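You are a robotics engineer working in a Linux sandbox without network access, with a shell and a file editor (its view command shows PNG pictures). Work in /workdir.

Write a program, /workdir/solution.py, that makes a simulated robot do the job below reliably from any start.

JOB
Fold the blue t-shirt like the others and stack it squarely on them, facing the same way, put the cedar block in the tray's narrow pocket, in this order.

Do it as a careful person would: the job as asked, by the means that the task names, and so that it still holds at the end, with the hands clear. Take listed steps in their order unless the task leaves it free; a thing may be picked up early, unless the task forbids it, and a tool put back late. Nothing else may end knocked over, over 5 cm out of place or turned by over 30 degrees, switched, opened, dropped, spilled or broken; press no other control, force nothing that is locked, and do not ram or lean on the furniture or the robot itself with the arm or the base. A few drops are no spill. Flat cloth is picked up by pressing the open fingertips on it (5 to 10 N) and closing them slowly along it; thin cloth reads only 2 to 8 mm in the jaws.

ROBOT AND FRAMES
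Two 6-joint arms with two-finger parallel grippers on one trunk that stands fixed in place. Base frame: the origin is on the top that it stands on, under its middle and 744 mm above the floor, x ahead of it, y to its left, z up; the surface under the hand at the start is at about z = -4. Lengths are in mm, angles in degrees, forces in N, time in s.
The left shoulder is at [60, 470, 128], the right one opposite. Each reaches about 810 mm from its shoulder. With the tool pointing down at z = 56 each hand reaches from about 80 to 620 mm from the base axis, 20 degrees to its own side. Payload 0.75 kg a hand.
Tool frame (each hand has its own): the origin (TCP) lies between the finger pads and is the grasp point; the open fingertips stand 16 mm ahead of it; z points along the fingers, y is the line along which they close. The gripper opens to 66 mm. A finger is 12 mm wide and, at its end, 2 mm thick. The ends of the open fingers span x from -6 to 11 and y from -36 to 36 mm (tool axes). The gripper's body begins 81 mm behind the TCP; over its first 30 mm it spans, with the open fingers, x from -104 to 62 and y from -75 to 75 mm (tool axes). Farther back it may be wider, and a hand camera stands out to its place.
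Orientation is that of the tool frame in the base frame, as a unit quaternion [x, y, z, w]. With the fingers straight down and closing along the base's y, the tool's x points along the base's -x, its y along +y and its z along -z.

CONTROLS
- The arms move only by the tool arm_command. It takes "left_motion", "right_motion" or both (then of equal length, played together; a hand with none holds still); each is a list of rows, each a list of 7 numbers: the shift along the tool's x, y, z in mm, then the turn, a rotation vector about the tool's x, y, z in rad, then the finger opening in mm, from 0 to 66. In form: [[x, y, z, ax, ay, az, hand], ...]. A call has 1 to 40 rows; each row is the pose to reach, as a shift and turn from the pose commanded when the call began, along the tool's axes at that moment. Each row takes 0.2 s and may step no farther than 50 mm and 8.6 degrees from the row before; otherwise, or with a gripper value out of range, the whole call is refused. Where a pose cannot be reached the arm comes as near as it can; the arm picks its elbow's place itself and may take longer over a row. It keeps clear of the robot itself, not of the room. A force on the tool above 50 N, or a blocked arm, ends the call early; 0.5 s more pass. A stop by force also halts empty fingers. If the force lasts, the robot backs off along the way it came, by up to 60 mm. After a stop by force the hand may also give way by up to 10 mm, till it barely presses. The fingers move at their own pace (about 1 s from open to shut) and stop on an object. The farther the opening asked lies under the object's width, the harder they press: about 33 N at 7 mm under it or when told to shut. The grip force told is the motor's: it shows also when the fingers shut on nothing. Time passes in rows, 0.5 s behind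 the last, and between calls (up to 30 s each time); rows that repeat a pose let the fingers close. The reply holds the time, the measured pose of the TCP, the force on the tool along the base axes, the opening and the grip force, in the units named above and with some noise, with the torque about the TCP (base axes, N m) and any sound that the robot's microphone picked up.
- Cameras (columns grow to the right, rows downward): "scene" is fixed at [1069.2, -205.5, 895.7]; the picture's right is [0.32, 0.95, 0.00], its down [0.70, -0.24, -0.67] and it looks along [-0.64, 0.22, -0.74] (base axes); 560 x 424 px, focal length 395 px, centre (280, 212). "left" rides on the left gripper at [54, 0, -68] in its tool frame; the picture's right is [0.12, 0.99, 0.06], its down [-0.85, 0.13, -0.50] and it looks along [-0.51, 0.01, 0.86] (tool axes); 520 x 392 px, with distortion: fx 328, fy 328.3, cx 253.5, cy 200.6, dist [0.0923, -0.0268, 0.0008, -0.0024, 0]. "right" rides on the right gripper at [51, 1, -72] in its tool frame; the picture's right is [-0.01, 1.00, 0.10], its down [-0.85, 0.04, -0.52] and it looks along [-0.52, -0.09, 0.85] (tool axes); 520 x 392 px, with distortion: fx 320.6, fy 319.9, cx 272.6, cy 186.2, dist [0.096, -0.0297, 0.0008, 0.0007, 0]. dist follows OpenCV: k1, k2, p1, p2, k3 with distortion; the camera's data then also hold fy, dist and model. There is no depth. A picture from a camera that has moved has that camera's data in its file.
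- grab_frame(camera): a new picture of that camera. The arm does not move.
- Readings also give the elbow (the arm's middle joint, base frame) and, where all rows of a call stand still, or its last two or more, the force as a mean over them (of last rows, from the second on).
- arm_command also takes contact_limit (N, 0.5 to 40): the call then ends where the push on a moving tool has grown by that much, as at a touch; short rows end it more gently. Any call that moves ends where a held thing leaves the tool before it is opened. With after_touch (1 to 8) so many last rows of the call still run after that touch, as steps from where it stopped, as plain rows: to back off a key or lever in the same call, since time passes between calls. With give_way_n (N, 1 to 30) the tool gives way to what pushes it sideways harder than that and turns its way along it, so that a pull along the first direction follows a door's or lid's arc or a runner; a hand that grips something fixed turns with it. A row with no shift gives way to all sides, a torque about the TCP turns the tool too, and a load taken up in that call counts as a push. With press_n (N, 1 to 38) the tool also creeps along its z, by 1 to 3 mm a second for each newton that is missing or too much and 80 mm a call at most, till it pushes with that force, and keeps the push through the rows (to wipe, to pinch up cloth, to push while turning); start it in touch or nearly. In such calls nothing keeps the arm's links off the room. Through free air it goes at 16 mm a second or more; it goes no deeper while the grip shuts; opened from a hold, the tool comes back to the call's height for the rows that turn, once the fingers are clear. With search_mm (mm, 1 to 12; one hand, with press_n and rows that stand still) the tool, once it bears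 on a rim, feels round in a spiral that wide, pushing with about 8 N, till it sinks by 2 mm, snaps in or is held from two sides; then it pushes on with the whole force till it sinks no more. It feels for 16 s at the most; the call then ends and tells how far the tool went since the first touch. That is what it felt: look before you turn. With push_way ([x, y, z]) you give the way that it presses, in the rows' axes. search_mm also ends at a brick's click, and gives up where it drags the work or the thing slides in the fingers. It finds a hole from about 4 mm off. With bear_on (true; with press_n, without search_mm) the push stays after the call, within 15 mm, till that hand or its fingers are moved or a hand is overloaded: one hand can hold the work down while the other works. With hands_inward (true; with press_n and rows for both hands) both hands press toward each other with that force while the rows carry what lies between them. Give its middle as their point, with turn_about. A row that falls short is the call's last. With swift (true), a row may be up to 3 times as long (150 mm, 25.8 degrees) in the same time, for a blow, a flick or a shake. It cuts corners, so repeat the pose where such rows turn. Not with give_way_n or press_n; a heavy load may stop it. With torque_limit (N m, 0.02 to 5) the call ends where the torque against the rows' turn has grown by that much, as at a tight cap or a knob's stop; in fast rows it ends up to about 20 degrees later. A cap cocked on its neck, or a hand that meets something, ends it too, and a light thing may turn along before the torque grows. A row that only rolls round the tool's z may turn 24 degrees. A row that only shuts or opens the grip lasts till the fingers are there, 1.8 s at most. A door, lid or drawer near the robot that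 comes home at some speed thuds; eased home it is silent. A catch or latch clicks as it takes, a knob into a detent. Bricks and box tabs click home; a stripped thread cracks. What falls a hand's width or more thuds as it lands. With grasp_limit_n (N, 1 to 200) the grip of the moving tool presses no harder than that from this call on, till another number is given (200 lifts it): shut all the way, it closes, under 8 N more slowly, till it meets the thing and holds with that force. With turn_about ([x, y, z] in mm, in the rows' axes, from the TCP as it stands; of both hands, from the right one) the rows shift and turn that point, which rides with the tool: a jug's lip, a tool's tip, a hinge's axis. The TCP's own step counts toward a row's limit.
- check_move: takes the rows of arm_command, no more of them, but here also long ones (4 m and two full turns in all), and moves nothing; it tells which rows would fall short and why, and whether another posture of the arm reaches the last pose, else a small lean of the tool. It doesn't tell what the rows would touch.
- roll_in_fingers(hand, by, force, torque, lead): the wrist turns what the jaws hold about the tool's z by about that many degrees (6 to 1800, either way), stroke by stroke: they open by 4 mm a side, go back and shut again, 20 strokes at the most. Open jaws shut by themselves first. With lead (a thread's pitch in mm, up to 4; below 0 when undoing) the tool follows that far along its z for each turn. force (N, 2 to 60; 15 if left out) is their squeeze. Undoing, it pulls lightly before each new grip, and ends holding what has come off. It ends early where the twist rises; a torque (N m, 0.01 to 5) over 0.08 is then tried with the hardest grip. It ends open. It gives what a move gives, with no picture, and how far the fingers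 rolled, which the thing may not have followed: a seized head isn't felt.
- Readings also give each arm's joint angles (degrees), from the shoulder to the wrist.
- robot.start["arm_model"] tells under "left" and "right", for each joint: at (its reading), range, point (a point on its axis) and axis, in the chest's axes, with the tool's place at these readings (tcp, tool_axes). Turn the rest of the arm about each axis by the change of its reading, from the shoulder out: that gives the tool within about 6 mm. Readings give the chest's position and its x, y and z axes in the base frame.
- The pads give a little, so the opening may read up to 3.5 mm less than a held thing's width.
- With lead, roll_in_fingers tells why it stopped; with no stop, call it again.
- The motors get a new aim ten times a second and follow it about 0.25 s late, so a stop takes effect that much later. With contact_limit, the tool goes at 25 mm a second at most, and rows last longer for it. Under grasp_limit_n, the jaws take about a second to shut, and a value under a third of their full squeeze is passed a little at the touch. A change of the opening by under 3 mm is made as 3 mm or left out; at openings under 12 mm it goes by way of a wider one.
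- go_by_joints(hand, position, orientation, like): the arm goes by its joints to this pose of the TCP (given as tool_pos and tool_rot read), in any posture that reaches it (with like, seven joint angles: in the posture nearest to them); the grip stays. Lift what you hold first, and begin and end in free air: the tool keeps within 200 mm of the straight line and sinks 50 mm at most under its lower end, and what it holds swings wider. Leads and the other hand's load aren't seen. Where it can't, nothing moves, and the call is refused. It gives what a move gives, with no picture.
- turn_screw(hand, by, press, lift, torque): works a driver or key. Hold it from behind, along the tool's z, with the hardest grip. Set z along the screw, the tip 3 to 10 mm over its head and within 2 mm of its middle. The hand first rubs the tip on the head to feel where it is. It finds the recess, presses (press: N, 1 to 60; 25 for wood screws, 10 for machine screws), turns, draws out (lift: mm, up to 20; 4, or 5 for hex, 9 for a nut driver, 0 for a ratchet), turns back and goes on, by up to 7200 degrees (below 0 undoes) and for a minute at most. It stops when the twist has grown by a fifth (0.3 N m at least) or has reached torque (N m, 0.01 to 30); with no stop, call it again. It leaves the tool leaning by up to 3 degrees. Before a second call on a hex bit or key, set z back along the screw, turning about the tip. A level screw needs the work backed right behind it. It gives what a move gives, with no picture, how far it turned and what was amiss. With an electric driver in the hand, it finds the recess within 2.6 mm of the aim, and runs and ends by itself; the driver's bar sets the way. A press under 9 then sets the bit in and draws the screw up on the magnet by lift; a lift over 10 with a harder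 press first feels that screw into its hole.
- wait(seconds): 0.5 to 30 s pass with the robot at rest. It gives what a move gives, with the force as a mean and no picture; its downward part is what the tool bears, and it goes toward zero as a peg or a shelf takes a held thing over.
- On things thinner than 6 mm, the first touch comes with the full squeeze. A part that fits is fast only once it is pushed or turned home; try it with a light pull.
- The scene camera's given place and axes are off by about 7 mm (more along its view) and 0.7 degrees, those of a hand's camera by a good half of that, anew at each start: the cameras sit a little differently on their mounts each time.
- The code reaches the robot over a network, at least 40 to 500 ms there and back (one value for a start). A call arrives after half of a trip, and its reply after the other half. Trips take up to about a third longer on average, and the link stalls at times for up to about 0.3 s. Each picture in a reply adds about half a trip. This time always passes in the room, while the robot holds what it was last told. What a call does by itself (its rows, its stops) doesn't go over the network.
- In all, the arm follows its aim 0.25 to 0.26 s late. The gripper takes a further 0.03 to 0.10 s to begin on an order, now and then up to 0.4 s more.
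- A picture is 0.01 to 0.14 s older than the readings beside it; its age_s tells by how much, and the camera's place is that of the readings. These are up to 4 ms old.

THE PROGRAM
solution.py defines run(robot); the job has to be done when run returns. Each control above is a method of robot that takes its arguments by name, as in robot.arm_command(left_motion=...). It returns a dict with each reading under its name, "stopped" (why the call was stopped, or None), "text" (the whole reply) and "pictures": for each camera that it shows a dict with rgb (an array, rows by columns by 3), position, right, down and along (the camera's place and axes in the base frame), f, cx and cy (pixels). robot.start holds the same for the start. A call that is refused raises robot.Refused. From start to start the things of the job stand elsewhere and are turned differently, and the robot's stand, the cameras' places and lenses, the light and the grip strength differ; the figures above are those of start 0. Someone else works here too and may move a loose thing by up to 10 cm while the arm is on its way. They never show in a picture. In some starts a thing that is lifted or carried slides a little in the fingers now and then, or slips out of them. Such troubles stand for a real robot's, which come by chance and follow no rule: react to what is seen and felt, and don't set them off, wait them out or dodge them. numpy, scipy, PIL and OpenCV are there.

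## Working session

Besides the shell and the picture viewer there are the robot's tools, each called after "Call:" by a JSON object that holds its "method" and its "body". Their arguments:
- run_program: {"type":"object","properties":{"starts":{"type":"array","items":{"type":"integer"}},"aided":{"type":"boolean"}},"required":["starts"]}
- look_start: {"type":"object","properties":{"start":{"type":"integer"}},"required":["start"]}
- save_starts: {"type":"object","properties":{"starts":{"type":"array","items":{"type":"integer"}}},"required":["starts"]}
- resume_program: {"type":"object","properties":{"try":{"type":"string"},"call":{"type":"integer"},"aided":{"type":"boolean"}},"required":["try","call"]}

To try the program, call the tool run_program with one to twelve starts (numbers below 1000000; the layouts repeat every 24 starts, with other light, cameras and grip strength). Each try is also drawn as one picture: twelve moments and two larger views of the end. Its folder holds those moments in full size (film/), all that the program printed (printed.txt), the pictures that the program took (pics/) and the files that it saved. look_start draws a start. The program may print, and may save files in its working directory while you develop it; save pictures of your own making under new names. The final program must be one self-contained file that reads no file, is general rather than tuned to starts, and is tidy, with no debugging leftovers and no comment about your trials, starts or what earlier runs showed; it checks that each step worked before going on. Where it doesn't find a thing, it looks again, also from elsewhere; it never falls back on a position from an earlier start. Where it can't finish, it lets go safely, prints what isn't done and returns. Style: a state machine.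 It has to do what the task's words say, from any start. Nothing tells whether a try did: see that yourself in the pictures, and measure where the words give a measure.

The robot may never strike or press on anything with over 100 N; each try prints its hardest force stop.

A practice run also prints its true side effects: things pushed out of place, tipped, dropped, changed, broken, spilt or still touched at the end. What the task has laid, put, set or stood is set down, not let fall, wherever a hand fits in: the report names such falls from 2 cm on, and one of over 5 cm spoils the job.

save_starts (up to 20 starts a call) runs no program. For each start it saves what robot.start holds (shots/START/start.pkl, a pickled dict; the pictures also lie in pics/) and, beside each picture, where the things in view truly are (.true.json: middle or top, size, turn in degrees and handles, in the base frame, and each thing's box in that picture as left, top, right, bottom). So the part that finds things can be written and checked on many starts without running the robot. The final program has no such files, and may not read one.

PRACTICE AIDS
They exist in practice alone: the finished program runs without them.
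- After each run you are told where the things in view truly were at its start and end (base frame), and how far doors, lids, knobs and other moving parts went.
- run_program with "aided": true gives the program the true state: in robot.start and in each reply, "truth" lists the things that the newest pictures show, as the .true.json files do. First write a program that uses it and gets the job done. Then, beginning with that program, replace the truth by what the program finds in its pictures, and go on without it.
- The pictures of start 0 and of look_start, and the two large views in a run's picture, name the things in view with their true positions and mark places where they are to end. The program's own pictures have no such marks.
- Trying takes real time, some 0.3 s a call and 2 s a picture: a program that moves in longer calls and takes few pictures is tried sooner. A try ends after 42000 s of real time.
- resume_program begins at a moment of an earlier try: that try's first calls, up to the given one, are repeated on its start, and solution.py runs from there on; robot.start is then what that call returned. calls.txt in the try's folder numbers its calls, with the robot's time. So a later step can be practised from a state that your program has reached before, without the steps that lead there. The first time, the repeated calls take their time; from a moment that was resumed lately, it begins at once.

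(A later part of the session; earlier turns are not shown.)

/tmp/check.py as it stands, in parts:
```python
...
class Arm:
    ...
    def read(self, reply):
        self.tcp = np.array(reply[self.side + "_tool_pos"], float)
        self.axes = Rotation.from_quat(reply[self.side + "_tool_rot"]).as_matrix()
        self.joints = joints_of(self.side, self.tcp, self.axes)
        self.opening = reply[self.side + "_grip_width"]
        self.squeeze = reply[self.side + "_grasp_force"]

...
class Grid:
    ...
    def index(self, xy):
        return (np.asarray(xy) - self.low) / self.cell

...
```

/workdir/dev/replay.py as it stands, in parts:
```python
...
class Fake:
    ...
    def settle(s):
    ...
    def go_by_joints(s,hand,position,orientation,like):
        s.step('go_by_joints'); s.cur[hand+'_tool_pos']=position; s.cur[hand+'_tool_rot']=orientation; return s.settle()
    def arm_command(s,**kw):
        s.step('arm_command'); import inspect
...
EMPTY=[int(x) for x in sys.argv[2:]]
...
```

Call:
{"method": "run_program", "body": {"starts": [6067,6068,6069,6070,6071,6072,6073,6074,6075,6076,6077,6078], "aided": false}}

```text
start 6067: the program ran to its end; ended at 478 s after 306 calls; force stops 0; side effects: none; picture: runs/081_start6067/film.png
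truly, at the start (base frame, mm): blue whale t-shirt middle [333.0, 363.0, 29.0], its own corners (two of the hem, then the upper outer ends) [[300.0, 357.0, 6.0], [324.0, 346.0, -1.0], [377.0, 269.0, -1.0], [322.0, 466.0, 0.0]], the middle of its top edge [379.0, 373.0, 0.0], 21% lying open; cedar block middle [205.0, 291.0, 8.0], turned -67.0 degrees; tray's narrow pocket top [286.0, -477.0, 3.0], turned 113.0 degrees; folded green t-shirt middle [436.0, -415.0, 33.0]; folded yellow t-shirt middle [437.0, -411.0, 13.0]; bamboo wardrobe tray middle [404.0, -427.0, 6.0], turned 113.0 degrees
truly, at the end (base frame, mm): blue whale t-shirt middle [456.0, -398.0, 54.0], its own corners (two of the hem, then the upper outer ends) [[378.0, -454.0, 44.0], [355.0, -397.0, 44.0], [432.0, -439.0, 53.0], [429.0, -363.0, 41.0]], the middle of its top edge [352.0, -440.0, 47.0], 28% lying open; cedar block middle [288.0, -471.0, 17.0], turned 116.0 degrees; tray's narrow pocket top [289.0, -468.0, 3.0], turned 114.0 degrees; folded green t-shirt middle [439.0, -404.0, 31.0]; bamboo wardrobe tray middle [406.0, -416.0, 6.0], turned 114.0 degrees; folded yellow t-shirt middle [440.0, -401.0, 12.0]
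place_block: the block is not in the fingers
Done.

start 6068: the program ran to its end; ended at 498 s after 288 calls; force stops 0; side effects: none; picture: runs/081_start6068/film.png
truly, at the start (base frame, mm): blue whale t-shirt middle [381.0, 499.0, 28.0], its own corners (two of the hem, then the upper outer ends) [[355.0, 477.0, 6.0], [381.0, 480.0, -1.0], [466.0, 439.0, -1.0], [320.0, 583.0, 0.0]], the middle of its top edge [416.0, 530.0, 0.0], 21% lying open; cedar block middle [171.0, 365.0, 9.0], turned -90.0 degrees; tray's narrow pocket top [309.0, -424.0, 3.0], turned 102.0 degrees; folded green t-shirt middle [466.0, -400.0, 32.0]; folded yellow t-shirt middle [468.0, -397.0, 13.0]; bamboo wardrobe tray middle [430.0, -399.0, 6.0], turned 102.0 degrees
truly, at the end (base frame, mm): blue whale t-shirt middle [482.0, -381.0, 52.0], its own corners (two of the hem, then the upper outer ends) [[388.0, -432.0, 44.0], [384.0, -342.0, 50.0], [450.0, -395.0, 56.0], [449.0, -336.0, 39.0]], the middle of its top edge [381.0, -420.0, 58.0], 27% lying open; cedar block middle [313.0, -416.0, 14.0], turned 104.0 degrees; tray's narrow pocket top [313.0, -416.0, 3.0], turned 103.0 degrees; folded green t-shirt middle [470.0, -389.0, 30.0]; bamboo wardrobe tray middle [433.0, -388.0, 6.0], turned 103.0 degrees; folded yellow t-shirt middle [471.0, -386.0, 12.0]
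Done.

start 6069: the program ran to its end; ended at 416 s after 280 calls; force stops 0; side effects: none; picture: runs/081_start6069/film.png
truly, at the start (base frame, mm): blue whale t-shirt middle [593.0, 334.0, 26.0], its own corners (two of the hem, then the upper outer ends) [[562.0, 321.0, 4.0], [588.0, 315.0, -3.0], [655.0, 250.0, -3.0], [561.0, 432.0, -3.0]], the middle of its top edge [636.0, 353.0, -3.0], 21% lying open; cedar block middle [419.0, 431.0, 7.0], turned -179.0 degrees; tray's narrow pocket top [323.0, -448.0, 1.0], turned 90.0 degrees
truly, at the end (base frame, mm): blue whale t-shirt middle [499.0, -442.0, 51.0], its own corners (two of the hem, then the upper outer ends) [[390.0, -465.0, 42.0], [405.0, -394.0, 41.0], [459.0, -482.0, 50.0], [475.0, -396.0, 37.0]], the middle of its top edge [390.0, -432.0, 51.0], 27% lying open; cedar block middle [331.0, -440.0, 13.0], turned 91.0 degrees; tray's narrow pocket top [329.0, -437.0, 1.0], turned 91.0 degrees; folded green t-shirt middle [486.0, -440.0, 29.0]; bamboo wardrobe tray middle [463.0, -435.0, 4.0], turned 91.0 degrees; folded yellow t-shirt middle [488.0, -437.0, 10.0]
Done.

start 6070: the program ran to its end; ended at 531 s after 298 calls; force stops 0; side effects: none; picture: runs/081_start6070/film.png
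truly, at the start (base frame, mm): blue whale t-shirt middle [452.0, 491.0, 25.0], its own corners (two of the hem, then the upper outer ends) [[422.0, 475.0, 3.0], [449.0, 472.0, -4.0], [522.0, 414.0, -4.0], [411.0, 586.0, -3.0]], the middle of its top edge [493.0, 514.0, -3.0], 22% lying open; cedar block middle [248.0, 483.0, 6.0], turned 149.0 degrees; tray's narrow pocket top [405.0, -231.0, 0.0], turned 84.0 degrees; folded green t-shirt middle [554.0, -247.0, 29.0]; bamboo wardrobe tray middle [523.0, -243.0, 2.0], turned 84.0 degrees; folded yellow t-shirt middle [557.0, -245.0, 9.0]
truly, at the end (base frame, mm): blue whale t-shirt middle [565.0, -250.0, 49.0], its own corners (two of the hem, then the upper outer ends) [[446.0, -267.0, 39.0], [477.0, -188.0, 41.0], [535.0, -277.0, 49.0], [527.0, -200.0, 37.0]], the middle of its top edge [455.0, -236.0, 48.0], 28% lying open; cedar block middle [415.0, -230.0, 11.0], turned -94.0 degrees; folded green t-shirt middle [562.0, -246.0, 28.0]; bamboo wardrobe tray middle [532.0, -238.0, 2.0], turned 86.0 degrees; folded yellow t-shirt middle [565.0, -244.0, 9.0]
park_block: the block does not lie where it was seen
Done.

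start 6071: the program ran to its end; ended at 395 s after 273 calls; force stops 0; side effects: none; picture: runs/081_start6071/film.png
truly, at the start (base frame, mm): blue whale t-shirt middle [274.0, 418.0, 22.0], its own corners (two of the hem, then the upper outer ends) [[241.0, 410.0, 0.0], [266.0, 401.0, -7.0], [323.0, 327.0, -7.0], [258.0, 521.0, -6.0]], the middle of its top edge [320.0, 431.0, -6.0], 21% lying open; cedar block middle [162.0, 358.0, 3.0], turned 141.0 degrees; tray's narrow pocket top [286.0, -444.0, -3.0], turned 122.0 degrees; folded green t-shirt middle [426.0, -358.0, 27.0]; bamboo wardrobe tray middle [396.0, -376.0, 0.0], turned 122.0 degrees; folded yellow t-shirt middle [427.0, -355.0, 7.0]
truly, at the end (base frame, mm): blue whale t-shirt middle [433.0, -334.0, 47.0], its own corners (two of the hem, then the upper outer ends) [[371.0, -417.0, 38.0], [332.0, -356.0, 37.0], [420.0, -387.0, 45.0], [390.0, -314.0, 34.0]], the middle of its top edge [343.0, -401.0, 41.0], 28% lying open; cedar block middle [287.0, -438.0, 8.0], turned 127.0 degrees; tray's narrow pocket top [288.0, -434.0, -3.0], turned 126.0 degrees; folded green t-shirt middle [423.0, -338.0, 25.0]; bamboo wardrobe tray middle [392.0, -357.0, 0.0], turned 126.0 degrees; folded yellow t-shirt middle [423.0, -334.0, 6.0]
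Done.

start 6072: the program ran to its end; ended at 458 s after 274 calls; force stops 0; side effects: none; picture: runs/081_start6072/film.png
truly, at the start (base frame, mm): blue whale t-shirt middle [613.0, 427.0, 26.0], its own corners (two of the hem, then the upper outer ends) [[581.0, 417.0, 4.0], [606.0, 409.0, -3.0], [667.0, 338.0, -3.0], [591.0, 528.0, -3.0]], the middle of its top edge [658.0, 442.0, -3.0], 21% lying open; cedar block middle [403.0, 456.0, 7.0], turned -170.0 degrees; tray's narrow pocket top [443.0, -392.0, 1.0], turned 113.0 degrees; bamboo wardrobe tray middle [557.0, -343.0, 4.0], turned 113.0 degrees; folded green t-shirt middle [608.0, -343.0, 30.0]; folded yellow t-shirt middle [590.0, -328.0, 10.0]
truly, at the end (base frame, mm): blue whale t-shirt middle [625.0, -329.0, 49.0], its own corners (two of the hem, then the upper outer ends) [[546.0, -408.0, 41.0], [514.0, -326.0, 41.0], [610.0, -355.0, 54.0], [584.0, -311.0, 38.0]], the middle of its top edge [526.0, -378.0, 48.0], 28% lying open; cedar block middle [453.0, -386.0, 12.0], turned 114.0 degrees; tray's narrow pocket top [448.0, -380.0, 1.0], turned 114.0 degrees; bamboo wardrobe tray middle [562.0, -328.0, 4.0], turned 114.0 degrees; folded green t-shirt middle [616.0, -330.0, 27.0]; folded yellow t-shirt middle [597.0, -313.0, 10.0]
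Done.

start 6073: the program ran to its end; ended at 391 s after 274 calls; force stops 0; side effects: none; picture: runs/081_start6073/film.png
truly, at the start (base frame, mm): blue whale t-shirt middle [586.0, 343.0, 25.0], its own corners (two of the hem, then the upper outer ends) [[553.0, 335.0, 3.0], [578.0, 326.0, -4.0], [637.0, 253.0, -5.0], [567.0, 445.0, -4.0]], the middle of its top edge [631.0, 357.0, -4.0], 21% lying open; cedar block middle [399.0, 393.0, 6.0], turned -162.0 degrees; tray's narrow pocket top [235.0, -319.0, -1.0], turned 88.0 degrees; folded green t-shirt middle [395.0, -324.0, 29.0]; folded yellow t-shirt middle [397.0, -322.0, 9.0]; bamboo wardrobe tray middle [361.0, -322.0, 2.0], turned 88.0 degrees
truly, at the end (base frame, mm): blue whale t-shirt middle [415.0, -329.0, 50.0], its own corners (two of the hem, then the upper outer ends) [[312.0, -347.0, 40.0], [319.0, -279.0, 40.0], [367.0, -359.0, 49.0], [410.0, -284.0, 38.0]], the middle of its top edge [305.0, -324.0, 44.0], 27% lying open; cedar block middle [244.0, -317.0, 11.0], turned 88.0 degrees; tray's narrow pocket top [244.0, -315.0, -1.0], turned 89.0 degrees; folded green t-shirt middle [404.0, -324.0, 28.0]; folded yellow t-shirt middle [406.0, -321.0, 9.0]; bamboo wardrobe tray middle [370.0, -318.0, 2.0], turned 89.0 degrees
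Done.

start 6074: the program ran to its end; ended at 484 s after 277 calls; force stops 0; side effects: none; picture: runs/081_start6074/film.png
truly, at the start (base frame, mm): blue whale t-shirt middle [549.0, 512.0, 26.0], its own corners (two of the hem, then the upper outer ends) [[520.0, 495.0, 4.0], [546.0, 493.0, -3.0], [621.0, 436.0, -4.0], [507.0, 606.0, -3.0]], the middle of its top edge [590.0, 536.0, -3.0], 21% lying open; cedar block middle [386.0, 394.0, 5.0], turned 167.0 degrees; tray's narrow pocket top [393.0, -342.0, 0.0], turned 98.0 degrees; folded green t-shirt middle [551.0, -321.0, 30.0]; bamboo wardrobe tray middle [517.0, -325.0, 3.0], turned 98.0 degrees; folded yellow t-shirt middle [553.0, -318.0, 10.0]
truly, at the end (base frame, mm): blue whale t-shirt middle [569.0, -307.0, 50.0], its own corners (two of the hem, then the upper outer ends) [[479.0, -339.0, 41.0], [471.0, -286.0, 41.0], [535.0, -322.0, 56.0], [550.0, -266.0, 39.0]], the middle of its top edge [457.0, -328.0, 42.0], 28% lying open; cedar block middle [404.0, -335.0, 10.0], turned 100.0 degrees; tray's narrow pocket top [400.0, -333.0, 0.0], turned 101.0 degrees; bamboo wardrobe tray middle [523.0, -310.0, 3.0], turned 101.0 degrees; folded green t-shirt middle [560.0, -308.0, 28.0]; folded yellow t-shirt middle [561.0, -305.0, 10.0]
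Done.

start 6075: the program ran to its end; ended at 442 s after 291 calls; force stops 0; side effects: none; picture: runs/081_start6075/film.png
truly, at the start (base frame, mm): blue whale t-shirt middle [405.0, 506.0, 22.0], its own corners (two of the hem, then the upper outer ends) [[376.0, 488.0, 0.0], [403.0, 487.0, -7.0], [480.0, 434.0, -7.0], [356.0, 597.0, -7.0]], the middle of its top edge [444.0, 532.0, -7.0], 22% lying open; cedar block middle [215.0, 395.0, 3.0], turned -7.0 degrees; tray's narrow pocket top [382.0, -286.0, -3.0], turned 67.0 degrees; folded green t-shirt middle [525.0, -346.0, 26.0]; bamboo wardrobe tray middle [495.0, -333.0, 0.0], turned 67.0 degrees; folded yellow t-shirt middle [528.0, -345.0, 6.0]
truly, at the end (base frame, mm): blue whale t-shirt middle [535.0, -357.0, 48.0], its own corners (two of the hem, then the upper outer ends) [[422.0, -338.0, 37.0], [492.0, -281.0, 42.0], [481.0, -350.0, 49.0], [530.0, -295.0, 32.0]], the middle of its top edge [437.0, -310.0, 44.0], 26% lying open; cedar block middle [394.0, -281.0, 7.0], turned -114.0 degrees; tray's narrow pocket top [392.0, -281.0, -3.0], turned 68.0 degrees; folded green t-shirt middle [531.0, -350.0, 25.0]; bamboo wardrobe tray middle [505.0, -328.0, 0.0], turned 68.0 degrees; folded yellow t-shirt middle [534.0, -349.0, 6.0]
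Done.

start 6076: the program ran to its end; ended at 557 s after 314 calls; force stops 0; side effects: none; picture: runs/081_start6076/film.png
truly, at the start (base frame, mm): blue whale t-shirt middle [507.0, 362.0, 27.0], its own corners (two of the hem, then the upper outer ends) [[475.0, 353.0, 5.0], [500.0, 344.0, -2.0], [559.0, 271.0, -2.0], [488.0, 464.0, -2.0]], the middle of its top edge [553.0, 375.0, -2.0], 21% lying open; cedar block middle [326.0, 426.0, 7.0], turned -29.0 degrees; tray's narrow pocket top [164.0, -270.0, 1.0], turned 86.0 degrees; folded green t-shirt middle [321.0, -283.0, 31.0]; folded yellow t-shirt middle [323.0, -280.0, 11.0]; bamboo wardrobe tray middle [288.0, -279.0, 4.0], turned 86.0 degrees
truly, at the end (base frame, mm): blue whale t-shirt middle [335.0, -277.0, 51.0], its own corners (two of the hem, then the upper outer ends) [[228.0, -295.0, 42.0], [244.0, -228.0, 42.0], [293.0, -309.0, 51.0], [318.0, -236.0, 41.0]], the middle of its top edge [221.0, -273.0, 49.0], 28% lying open; cedar block middle [176.0, -268.0, 12.0], turned 90.0 degrees; tray's narrow pocket top [169.0, -265.0, 1.0], turned 90.0 degrees; folded green t-shirt middle [324.0, -272.0, 30.0]; folded yellow t-shirt middle [326.0, -270.0, 11.0]; bamboo wardrobe tray middle [293.0, -264.0, 4.0], turned 90.0 degrees
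fetch_tray: a move ended early: out of reach
Done.

start 6077: the program ran to its end; ended at 413 s after 271 calls; force stops 0; side effects: none; picture: runs/081_start6077/film.png
truly, at the start (base frame, mm): blue whale t-shirt middle [446.0, 331.0, 29.0], its own corners (two of the hem, then the upper outer ends) [[418.0, 311.0, 7.0], [445.0, 312.0, 0.0], [525.0, 263.0, 0.0], [394.0, 420.0, 0.0]], the middle of its top edge [484.0, 359.0, 0.0], 21% lying open; cedar block middle [347.0, 244.0, 9.0], turned -105.0 degrees; tray's narrow pocket top [310.0, -286.0, 3.0], turned 52.0 degrees; bamboo wardrobe tray middle [402.0, -358.0, 6.0], turned 52.0 degrees; folded green t-shirt middle [423.0, -377.0, 33.0]; folded yellow t-shirt middle [426.0, -376.0, 13.0]
truly, at the end (base frame, mm): blue whale t-shirt middle [438.0, -385.0, 53.0], its own corners (two of the hem, then the upper outer ends) [[339.0, -343.0, 44.0], [389.0, -292.0, 45.0], [384.0, -371.0, 57.0], [464.0, -329.0, 41.0]], the middle of its top edge [348.0, -326.0, 47.0], 26% lying open; cedar block middle [321.0, -285.0, 13.0], turned 52.0 degrees; tray's narrow pocket top [319.0, -284.0, 3.0], turned 55.0 degrees; folded green t-shirt middle [430.0, -378.0, 31.0]; folded yellow t-shirt middle [433.0, -377.0, 12.0]; bamboo wardrobe tray middle [414.0, -351.0, 6.0], turned 55.0 degrees
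Done.

start 6078: the program ran to its end; ended at 474 s after 278 calls; force stops 0; side effects: none; picture: runs/081_start6078/film.png
truly, at the start (base frame, mm): blue whale t-shirt middle [384.0, 557.0, 27.0], its own corners (two of the hem, then the upper outer ends) [[360.0, 533.0, 5.0], [386.0, 538.0, -2.0], [474.0, 505.0, -2.0], [316.0, 635.0, -2.0]], the middle of its top edge [416.0, 591.0, -1.0], 21% lying open; cedar block middle [208.0, 496.0, 7.0], turned -57.0 degrees; tray's narrow pocket top [372.0, -263.0, 2.0], turned 106.0 degrees; bamboo wardrobe tray middle [499.0, -227.0, 5.0], turned 106.0 degrees; folded green t-shirt middle [533.0, -218.0, 32.0]; folded yellow t-shirt middle [534.0, -215.0, 12.0]
truly, at the end (base frame, mm): blue whale t-shirt middle [544.0, -210.0, 51.0], its own corners (two of the hem, then the upper outer ends) [[440.0, -272.0, 42.0], [447.0, -202.0, 43.0], [517.0, -241.0, 55.0], [503.0, -161.0, 39.0]], the middle of its top edge [444.0, -238.0, 49.0], 26% lying open; cedar block middle [382.0, -254.0, 13.0], turned 106.0 degrees; tray's narrow pocket top [379.0, -254.0, 2.0], turned 107.0 degrees; bamboo wardrobe tray middle [504.0, -215.0, 5.0], turned 107.0 degrees; folded green t-shirt middle [539.0, -206.0, 30.0]; folded yellow t-shirt middle [541.0, -203.0, 11.0]
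Done.
```

Call:
{"method": "save_starts", "body": {"starts": [6067,6068,6069,6070,6071,6072,6073,6074,6075,6076,6077,6078]}}

```text
shots/6067: start.pkl, pics/000_scene.true.json, pics/000_right.true.json, pics/000_left.true.json
shots/6068: start.pkl, pics/000_scene.true.json, pics/000_right.true.json, pics/000_left.true.json
shots/6069: start.pkl, pics/000_scene.true.json, pics/000_right.true.json, pics/000_left.true.json
shots/6070: start.pkl, pics/000_scene.true.json, pics/000_right.true.json, pics/000_left.true.json
shots/6071: start.pkl, pics/000_scene.true.json, pics/000_right.true.json, pics/000_left.true.json
shots/6072: start.pkl, pics/000_scene.true.json, pics/000_right.true.json, pics/000_left.true.json
shots/6073: start.pkl, pics/000_scene.true.json, pics/000_right.true.json, pics/000_left.true.json
shots/6074: start.pkl, pics/000_scene.true.json, pics/000_right.true.json, pics/000_left.true.json
shots/6075: start.pkl, pics/000_scene.true.json, pics/000_right.true.json, pics/000_left.true.json
shots/6076: start.pkl, pics/000_scene.true.json, pics/000_right.true.json, pics/000_left.true.json
shots/6077: start.pkl, pics/000_scene.true.json, pics/000_right.true.json, pics/000_left.true.json
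shots/6078: start.pkl, pics/000_scene.true.json, pics/000_right.true.json, pics/000_left.true.json
```

```bash
cd /workdir; cat dev/packs.py dev/measure.py dev/ends.py; sed -n 60,130p runs/081_start6067/calls.txt
```

```text
"""packs.py runs : the package from the scene camera and from above"""
from core import *
ims=[]
for run in runs(sys.argv[1]):
    rig,V,L=load(run)
    if 'check_stack' not in L['marks']: continue
    P=Box(**L['marks']['check_stack']['extra']['pile'])
    W=[v for v in V if v.label=='check_stack']
    g=Grid(P.middle-150,P.middle+150,1.0); im=mosaic(W,g,rig.table+62); line(im,g,P.corners()); text(im,run.split('start')[1]); ims.append(im)
    S=[v for v in V if v.camera=='scene']
    if S:
        v=S[-1]; u=np.ravel(v.pixels(at(P.middle,rig.table+50)[None])).astype(int)
        ims.append(cv2.resize(np.ascontiguousarray(v.rgb[u[1]-65:u[1]+65,u[0]-65:u[0]+65,::-1]).astype(np.uint8),(300,300),interpolation=cv2.INTER_CUBIC))
show(ims,4)
"""measure.py runs : the package against the pile, from the program's own last views"""
from core import *
for run in runs(sys.argv[1]):
    rig,V,L=load(run)
    if 'check_stack' not in L['marks']: print(run,'no stack'); continue
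    P=Box(**L['marks']['check_stack']['extra']['pile'])
    top,h,o=folded_shirt(rig,[v for v in V if v.label=='check_stack'],'blue')
    m=P.local(top.middle); d=np.array([top.long-P.long,top.wide-P.wide])
    out=next(k for k in range(60) if top.holds(o.rim,k).all())
    print(run.split('start')[1],f'size {top.long:.0f}x{top.wide:.0f} pile {P.long:.0f}x{P.wide:.0f} off',m.round(),'worst edge',(abs(m)+abs(d)/2).round(),f'turn {wrap(top.angle-P.angle):.1f} sticks out {out} h {h:.0f}')
import cv2,glob,sys,numpy as np
ims=[]
for r in sorted(glob.glob('/workdir/runs/'+sys.argv[1])):
    im=cv2.resize(cv2.imread(sorted(glob.glob(r+'/pics/*.png'))[-1]),(200,151)); cv2.putText(im,r[-4:],(4,14),0,.45,(0,255,255),1); ims.append(im)
cv2.imwrite('/workdir/tmp/v2.png',np.vstack([cv2.imread('/workdir/tmp/v.png')]+[np.hstack(ims[i:i+6]) for i in range(0,12,6)]))
60 79.4 s grab_frame
61 87.4 s arm_command
62 91.8 s arm_command
63 91.9 s grab_frame
64 93.7 s arm_command
65 93.8 s grab_frame
66 95.0 s check_move
67 98.0 s arm_command
68 98.1 s grab_frame
69 100.1 s arm_command
70 101.5 s arm_command
71 107.8 s arm_command
72 109.3 s arm_command
73 110.6 s arm_command
74 111.6 s arm_command
75 111.7 s grab_frame
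76 116.0 s arm_command
77 117.6 s arm_command
78 117.7 s grab_frame
79 117.9 s grab_frame
80 119.6 s arm_command
81 122.3 s arm_command
82 122.4 s grab_frame
83 125.3 s arm_command
84 125.5 s grab_frame
85 127.8 s arm_command
86 127.9 s grab_frame
87 130.7 s arm_command
88 130.8 s grab_frame
89 132.2 s arm_command
90 133.2 s arm_command
91 135.6 s arm_command
92 139.7 s arm_command
93 142.6 s arm_command
94 142.7 s grab_frame
95 142.9 s grab_frame
96 144.8 s arm_command
97 145.1 s grab_frame
98 145.3 s grab_frame
99 147.0 s arm_command
100 147.1 s grab_frame
101 147.3 s grab_frame
102 150.2 s arm_command
103 150.3 s grab_frame
104 150.6 s grab_frame
105 151.9 s arm_command
106 153.0 s arm_command
107 159.6 s arm_command
108 161.4 s arm_command
109 169.3 s arm_command
110 171.7 s arm_command
111 171.9 s grab_frame
112 172.1 s grab_frame
113 174.0 s arm_command
114 174.1 s grab_frame
115 174.3 s grab_frame
116 176.0 s arm_command
117 176.2 s grab_frame
118 176.4 s grab_frame
119 179.8 s arm_command
120 179.9 s grab_frame
121 180.2 s grab_frame
122 181.5 s arm_command
123 182.6 s arm_command
124 185.0 s arm_command
125 193.7 s arm_command
126 195.6 s arm_command
127 195.8 s grab_frame
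128 195.9 s grab_frame
129 197.9 s arm_command
130 198.0 s grab_frame
```

```bash
cd /workdir && python3 - <<'E'
p='dev/replay.py'; s=open(p).read()
s=s.replace("""        return s.settle()
EMPTY""","""        if 'press_n' in kw:
            took=float(s.calls[s.n][1])-float(s.calls[s.n-1][1])
            rest=[c[3] for c in s.calls[s.n:]]+['grab_frame']; moves=rest[:rest.index('grab_frame')].count('arm_command')
            slack=took<2.6 if 'stack' in names else moves>2
            print('after press',s.n,round(took,1),moves,slack)
            for h in('left','right'): s.cur[h+'_grasp_force']=5 if slack else 30
        return s.settle()
EMPTY""")
open(p,'w').write(s)
E
ls runs | grep ^081 | timeout 560 xargs -P2 -n1 python3 dev/replay.py
```

```text
/workdir/runs/081_start6068
after press 105 5.1 2 False
after press 121 2.0 3 True
after press 138 8.9 2 False
after press 154 7.6 2 False
after press 213 2.0 8 True
Done.
/workdir/runs/081_start6067
after press 91 4.1 2 False
after press 107 1.8 3 True
after press 124 8.7 2 False
after press 140 7.3 2 False
after press 201 1.7 8 True
diverged at 275 grab_frame
/workdir/runs/081_start6069
after press 88 9.0 2 False
after press 104 1.2 3 True
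after press 121 8.6 2 False
after press 137 1.7 3 True
after press 201 1.7 8 True
Done.
/workdir/runs/081_start6070
park_block: the block does not lie where it was seen
after press 104 5.2 2 False
after press 120 1.5 3 True
after press 137 9.3 2 False
after press 153 2.0 3 True
after press 225 2.1 8 True
Done.
/workdir/runs/081_start6072
after press 88 1.9 3 True
after press 105 8.4 2 False
after press 121 9.0 2 False
after press 137 1.3 3 True
after press 199 1.4 8 True
Done.
/workdir/runs/081_start6071
after press 92 4.4 2 False
after press 108 1.7 3 True
after press 125 8.7 2 False
after press 141 7.2 2 False
after press 200 1.2 8 True
Done.
/workdir/runs/081_start6073
after press 88 4.4 2 False
after press 104 1.7 3 True
after press 121 8.6 2 False
after press 137 1.7 3 True
after press 199 1.8 8 True
Done.
/workdir/runs/081_start6074
after press 88 5.5 2 False
after press 104 8.5 2 False
after press 120 8.9 2 False
after press 136 1.4 3 True
after press 202 2.0 8 True
Done.
/workdir/runs/081_start6075
after press 91 5.1 2 False
after press 107 1.8 3 True
after press 124 8.9 2 False
after press 140 1.8 3 True
after press 216 1.3 8 True
Done.
/workdir/runs/081_start6076
after press 88 4.6 2 False
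after press 104 8.3 2 False
after press 120 9.0 2 False
after press 136 7.6 2 False
after press 231 1.5 8 True
Done.
/workdir/runs/081_start6077
after press 88 4.4 2 False
after press 104 1.3 3 True
after press 121 8.6 2 False
after press 137 1.7 3 True
after press 206 1.2 8 True
Done.
/workdir/runs/081_start6078
after press 96 5.4 2 False
after press 112 1.9 3 True
after press 129 8.9 2 False
after press 145 1.9 3 True
after press 205 1.5 8 True
Done.
```

```bash
cd /workdir/dev && python3 packs.py '081_*'; python3 measure.py '081_*'; python3 ends.py '081_*'
```

```text
6067 size 214x182 pile 216x179 off [-12.  -3.] worst edge [13.  4.] turn -1.1 sticks out 5 h 72
6068 size 212x193 pile 216x182 off [-8. -7.] worst edge [10. 12.] turn -5.3 sticks out 6 h 64
6069 size 214x178 pile 213x179 off [-7. -0.] worst edge [8. 1.] turn -0.1 sticks out 5 h 70
6070 size 216x187 pile 215x180 off [4. 3.] worst edge [5. 6.] turn -4.2 sticks out 5 h 68
6071 size 209x181 pile 216x178 off [-2.  1.] worst edge [5. 2.] turn -0.8 sticks out 7 h 72
6072 size 213x183 pile 214x180 off [-1. -1.] worst edge [1. 2.] turn -2.1 sticks out 5 h 72
6073 size 210x180 pile 215x179 off [-3.  2.] worst edge [6. 3.] turn -2.8 sticks out 5 h 70
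6074 size 216x187 pile 217x180 off [-1. -1.] worst edge [1. 4.] turn -2.0 sticks out 7 h 68
6075 size 197x170 pile 215x180 off [-1.  2.] worst edge [9. 7.] turn -3.4 sticks out 6 h 78
6076 size 219x187 pile 216x179 off [-4.  4.] worst edge [5. 8.] turn -0.0 sticks out 5 h 70
6077 size 199x175 pile 214x181 off [-2.  0.] worst edge [9. 3.] turn -4.2 sticks out 3 h 72
6078 size 202x179 pile 215x179 off [2. 5.] worst edge [8. 5.] turn -6.4 sticks out 4 h 72
```

View /workdir/tmp/v2.png

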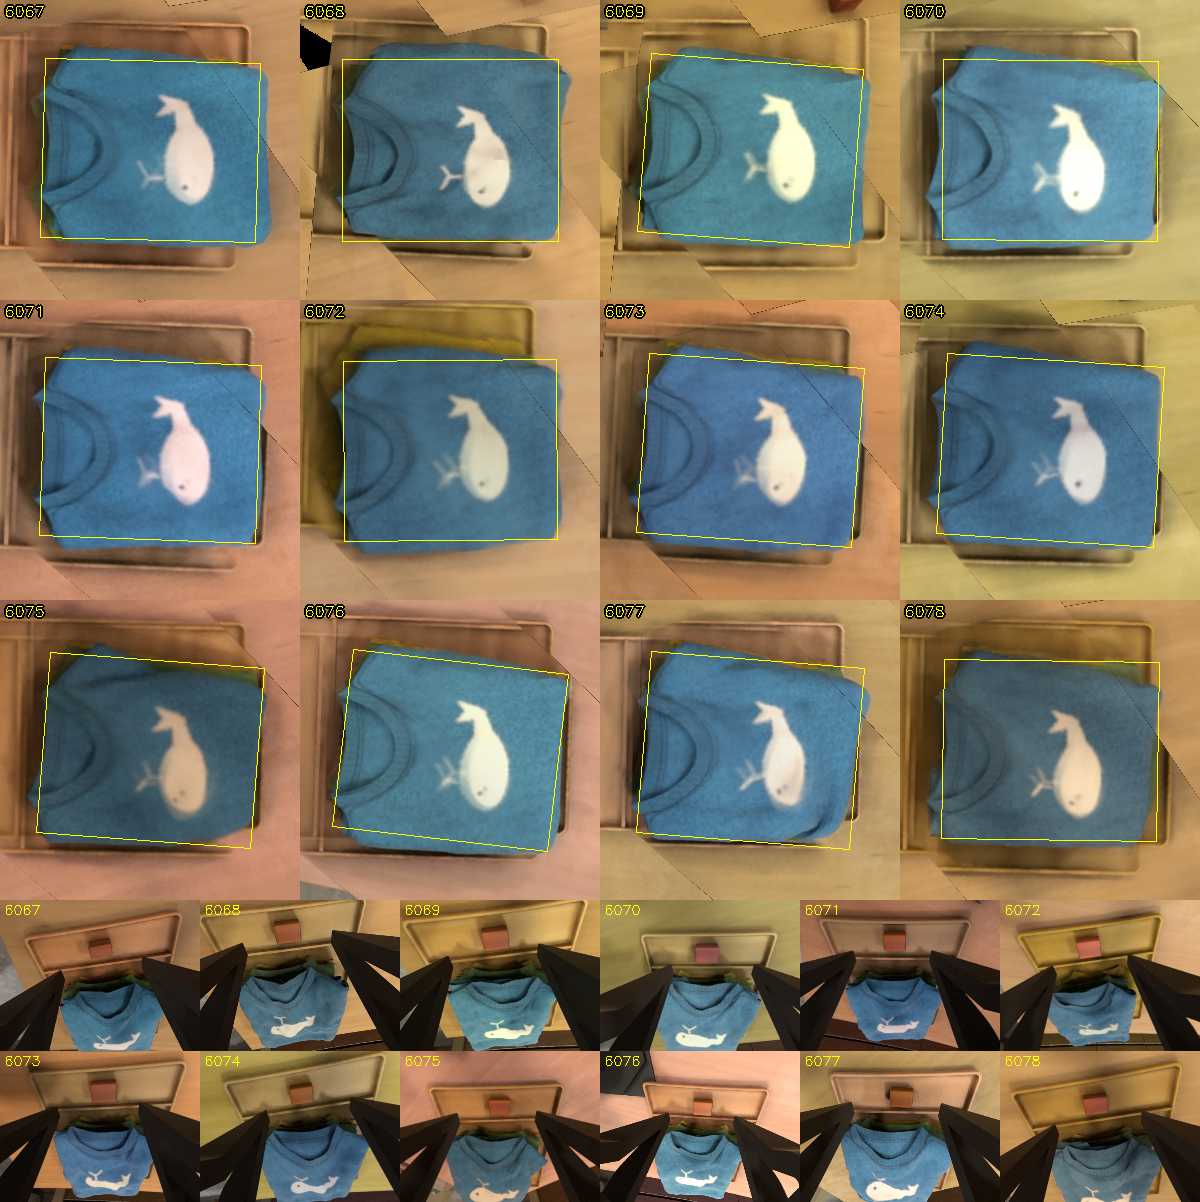

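View /workdir/runs/081_start6067/film.png

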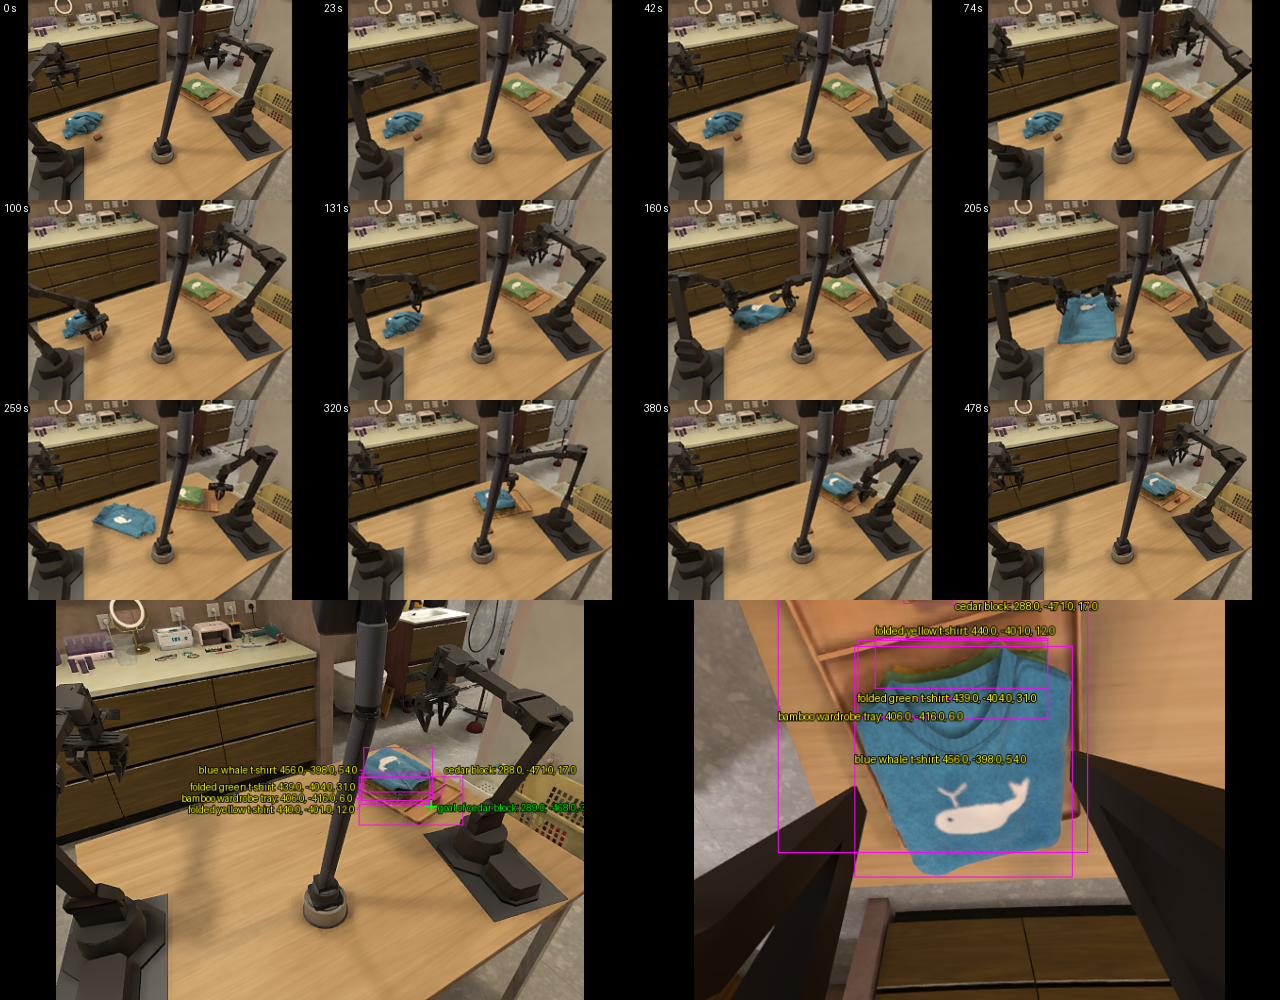

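```bash
cd /workdir && sed -n 255,310p runs/081_start6067/calls.txt | paste - - - -; ls runs/081_start6067/pics/*.png | tail -18; ls runs/081_start6067/film; python3 - <<'E'
import cv2,glob,numpy as np
f=sorted(glob.glob('runs/081_start6067/pics/*.png'))[-20:]
ims=[]
for p in f:
    im=cv2.resize(cv2.imread(p),(390,294)); cv2.putText(im,p.split('/')[-1],(4,14),0,.5,(0,255,255),1); ims.append(im)
cv2.imwrite('tmp/v3.png',np.vstack([np.hstack(ims[i:i+4]) for i in range(0,20,4)]))
E
```

```text
255 386.5 s arm_command	256 386.7 s grab_frame	257 389.6 s arm_command	258 389.7 s grab_frame
259 392.8 s arm_command	260 393.0 s grab_frame	261 395.5 s arm_command	262 398.8 s arm_command
263 398.9 s grab_frame	264 400.6 s arm_command	265 400.8 s grab_frame	266 401.8 s check_move
267 403.4 s arm_command	268 403.6 s grab_frame	269 405.7 s arm_command	270 407.0 s arm_command
271 408.1 s arm_command	272 409.7 s arm_command	273 410.6 s arm_command	274 413.4 s arm_command
275 414.2 s arm_command	276 417.7 s arm_command	277 417.8 s grab_frame	278 420.8 s arm_command
279 420.9 s grab_frame	280 424.0 s arm_command	281 424.1 s grab_frame	282 429.1 s arm_command
283 429.3 s grab_frame	284 429.5 s grab_frame	285 434.4 s arm_command	286 434.5 s grab_frame
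287 434.7 s grab_frame	288 444.9 s arm_command	289 445.0 s grab_frame	290 445.2 s grab_frame
291 456.9 s arm_command	292 458.9 s arm_command	293 459.1 s grab_frame	294 460.6 s arm_command
295 460.8 s grab_frame	296 461.8 s check_move	297 464.0 s arm_command	298 464.2 s grab_frame
299 466.3 s arm_command	300 467.6 s arm_command	301 471.7 s arm_command	302 473.3 s arm_command
303 474.6 s arm_command	304 475.6 s arm_command	305 475.8 s grab_frame	306 478.0 s arm_command
runs/081_start6067/pics/295_right.png
runs/081_start6067/pics/297_right.png
runs/081_start6067/pics/300_right.png
runs/081_start6067/pics/303_right.png
runs/081_start6067/pics/306_right.png
runs/081_start6067/pics/315_right.png
runs/081_start6067/pics/317_right.png
runs/081_start6067/pics/320_right.png
runs/081_start6067/pics/322_left.png
runs/081_start6067/pics/323_right.png
runs/081_start6067/pics/325_left.png
runs/081_start6067/pics/326_right.png
runs/081_start6067/pics/328_left.png
runs/081_start6067/pics/329_right.png
runs/081_start6067/pics/333_right.png
runs/081_start6067/pics/335_right.png
runs/081_start6067/pics/338_right.png
runs/081_start6067/pics/345_right.png
00_0s.png
01_23s.png
02_42s.png
03_74s.png
04_100s.png
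05_131s.png
06_160s.png
07_205s.png
08_259s.png
09_320s.png
10_380s.png
11_478s.png
```

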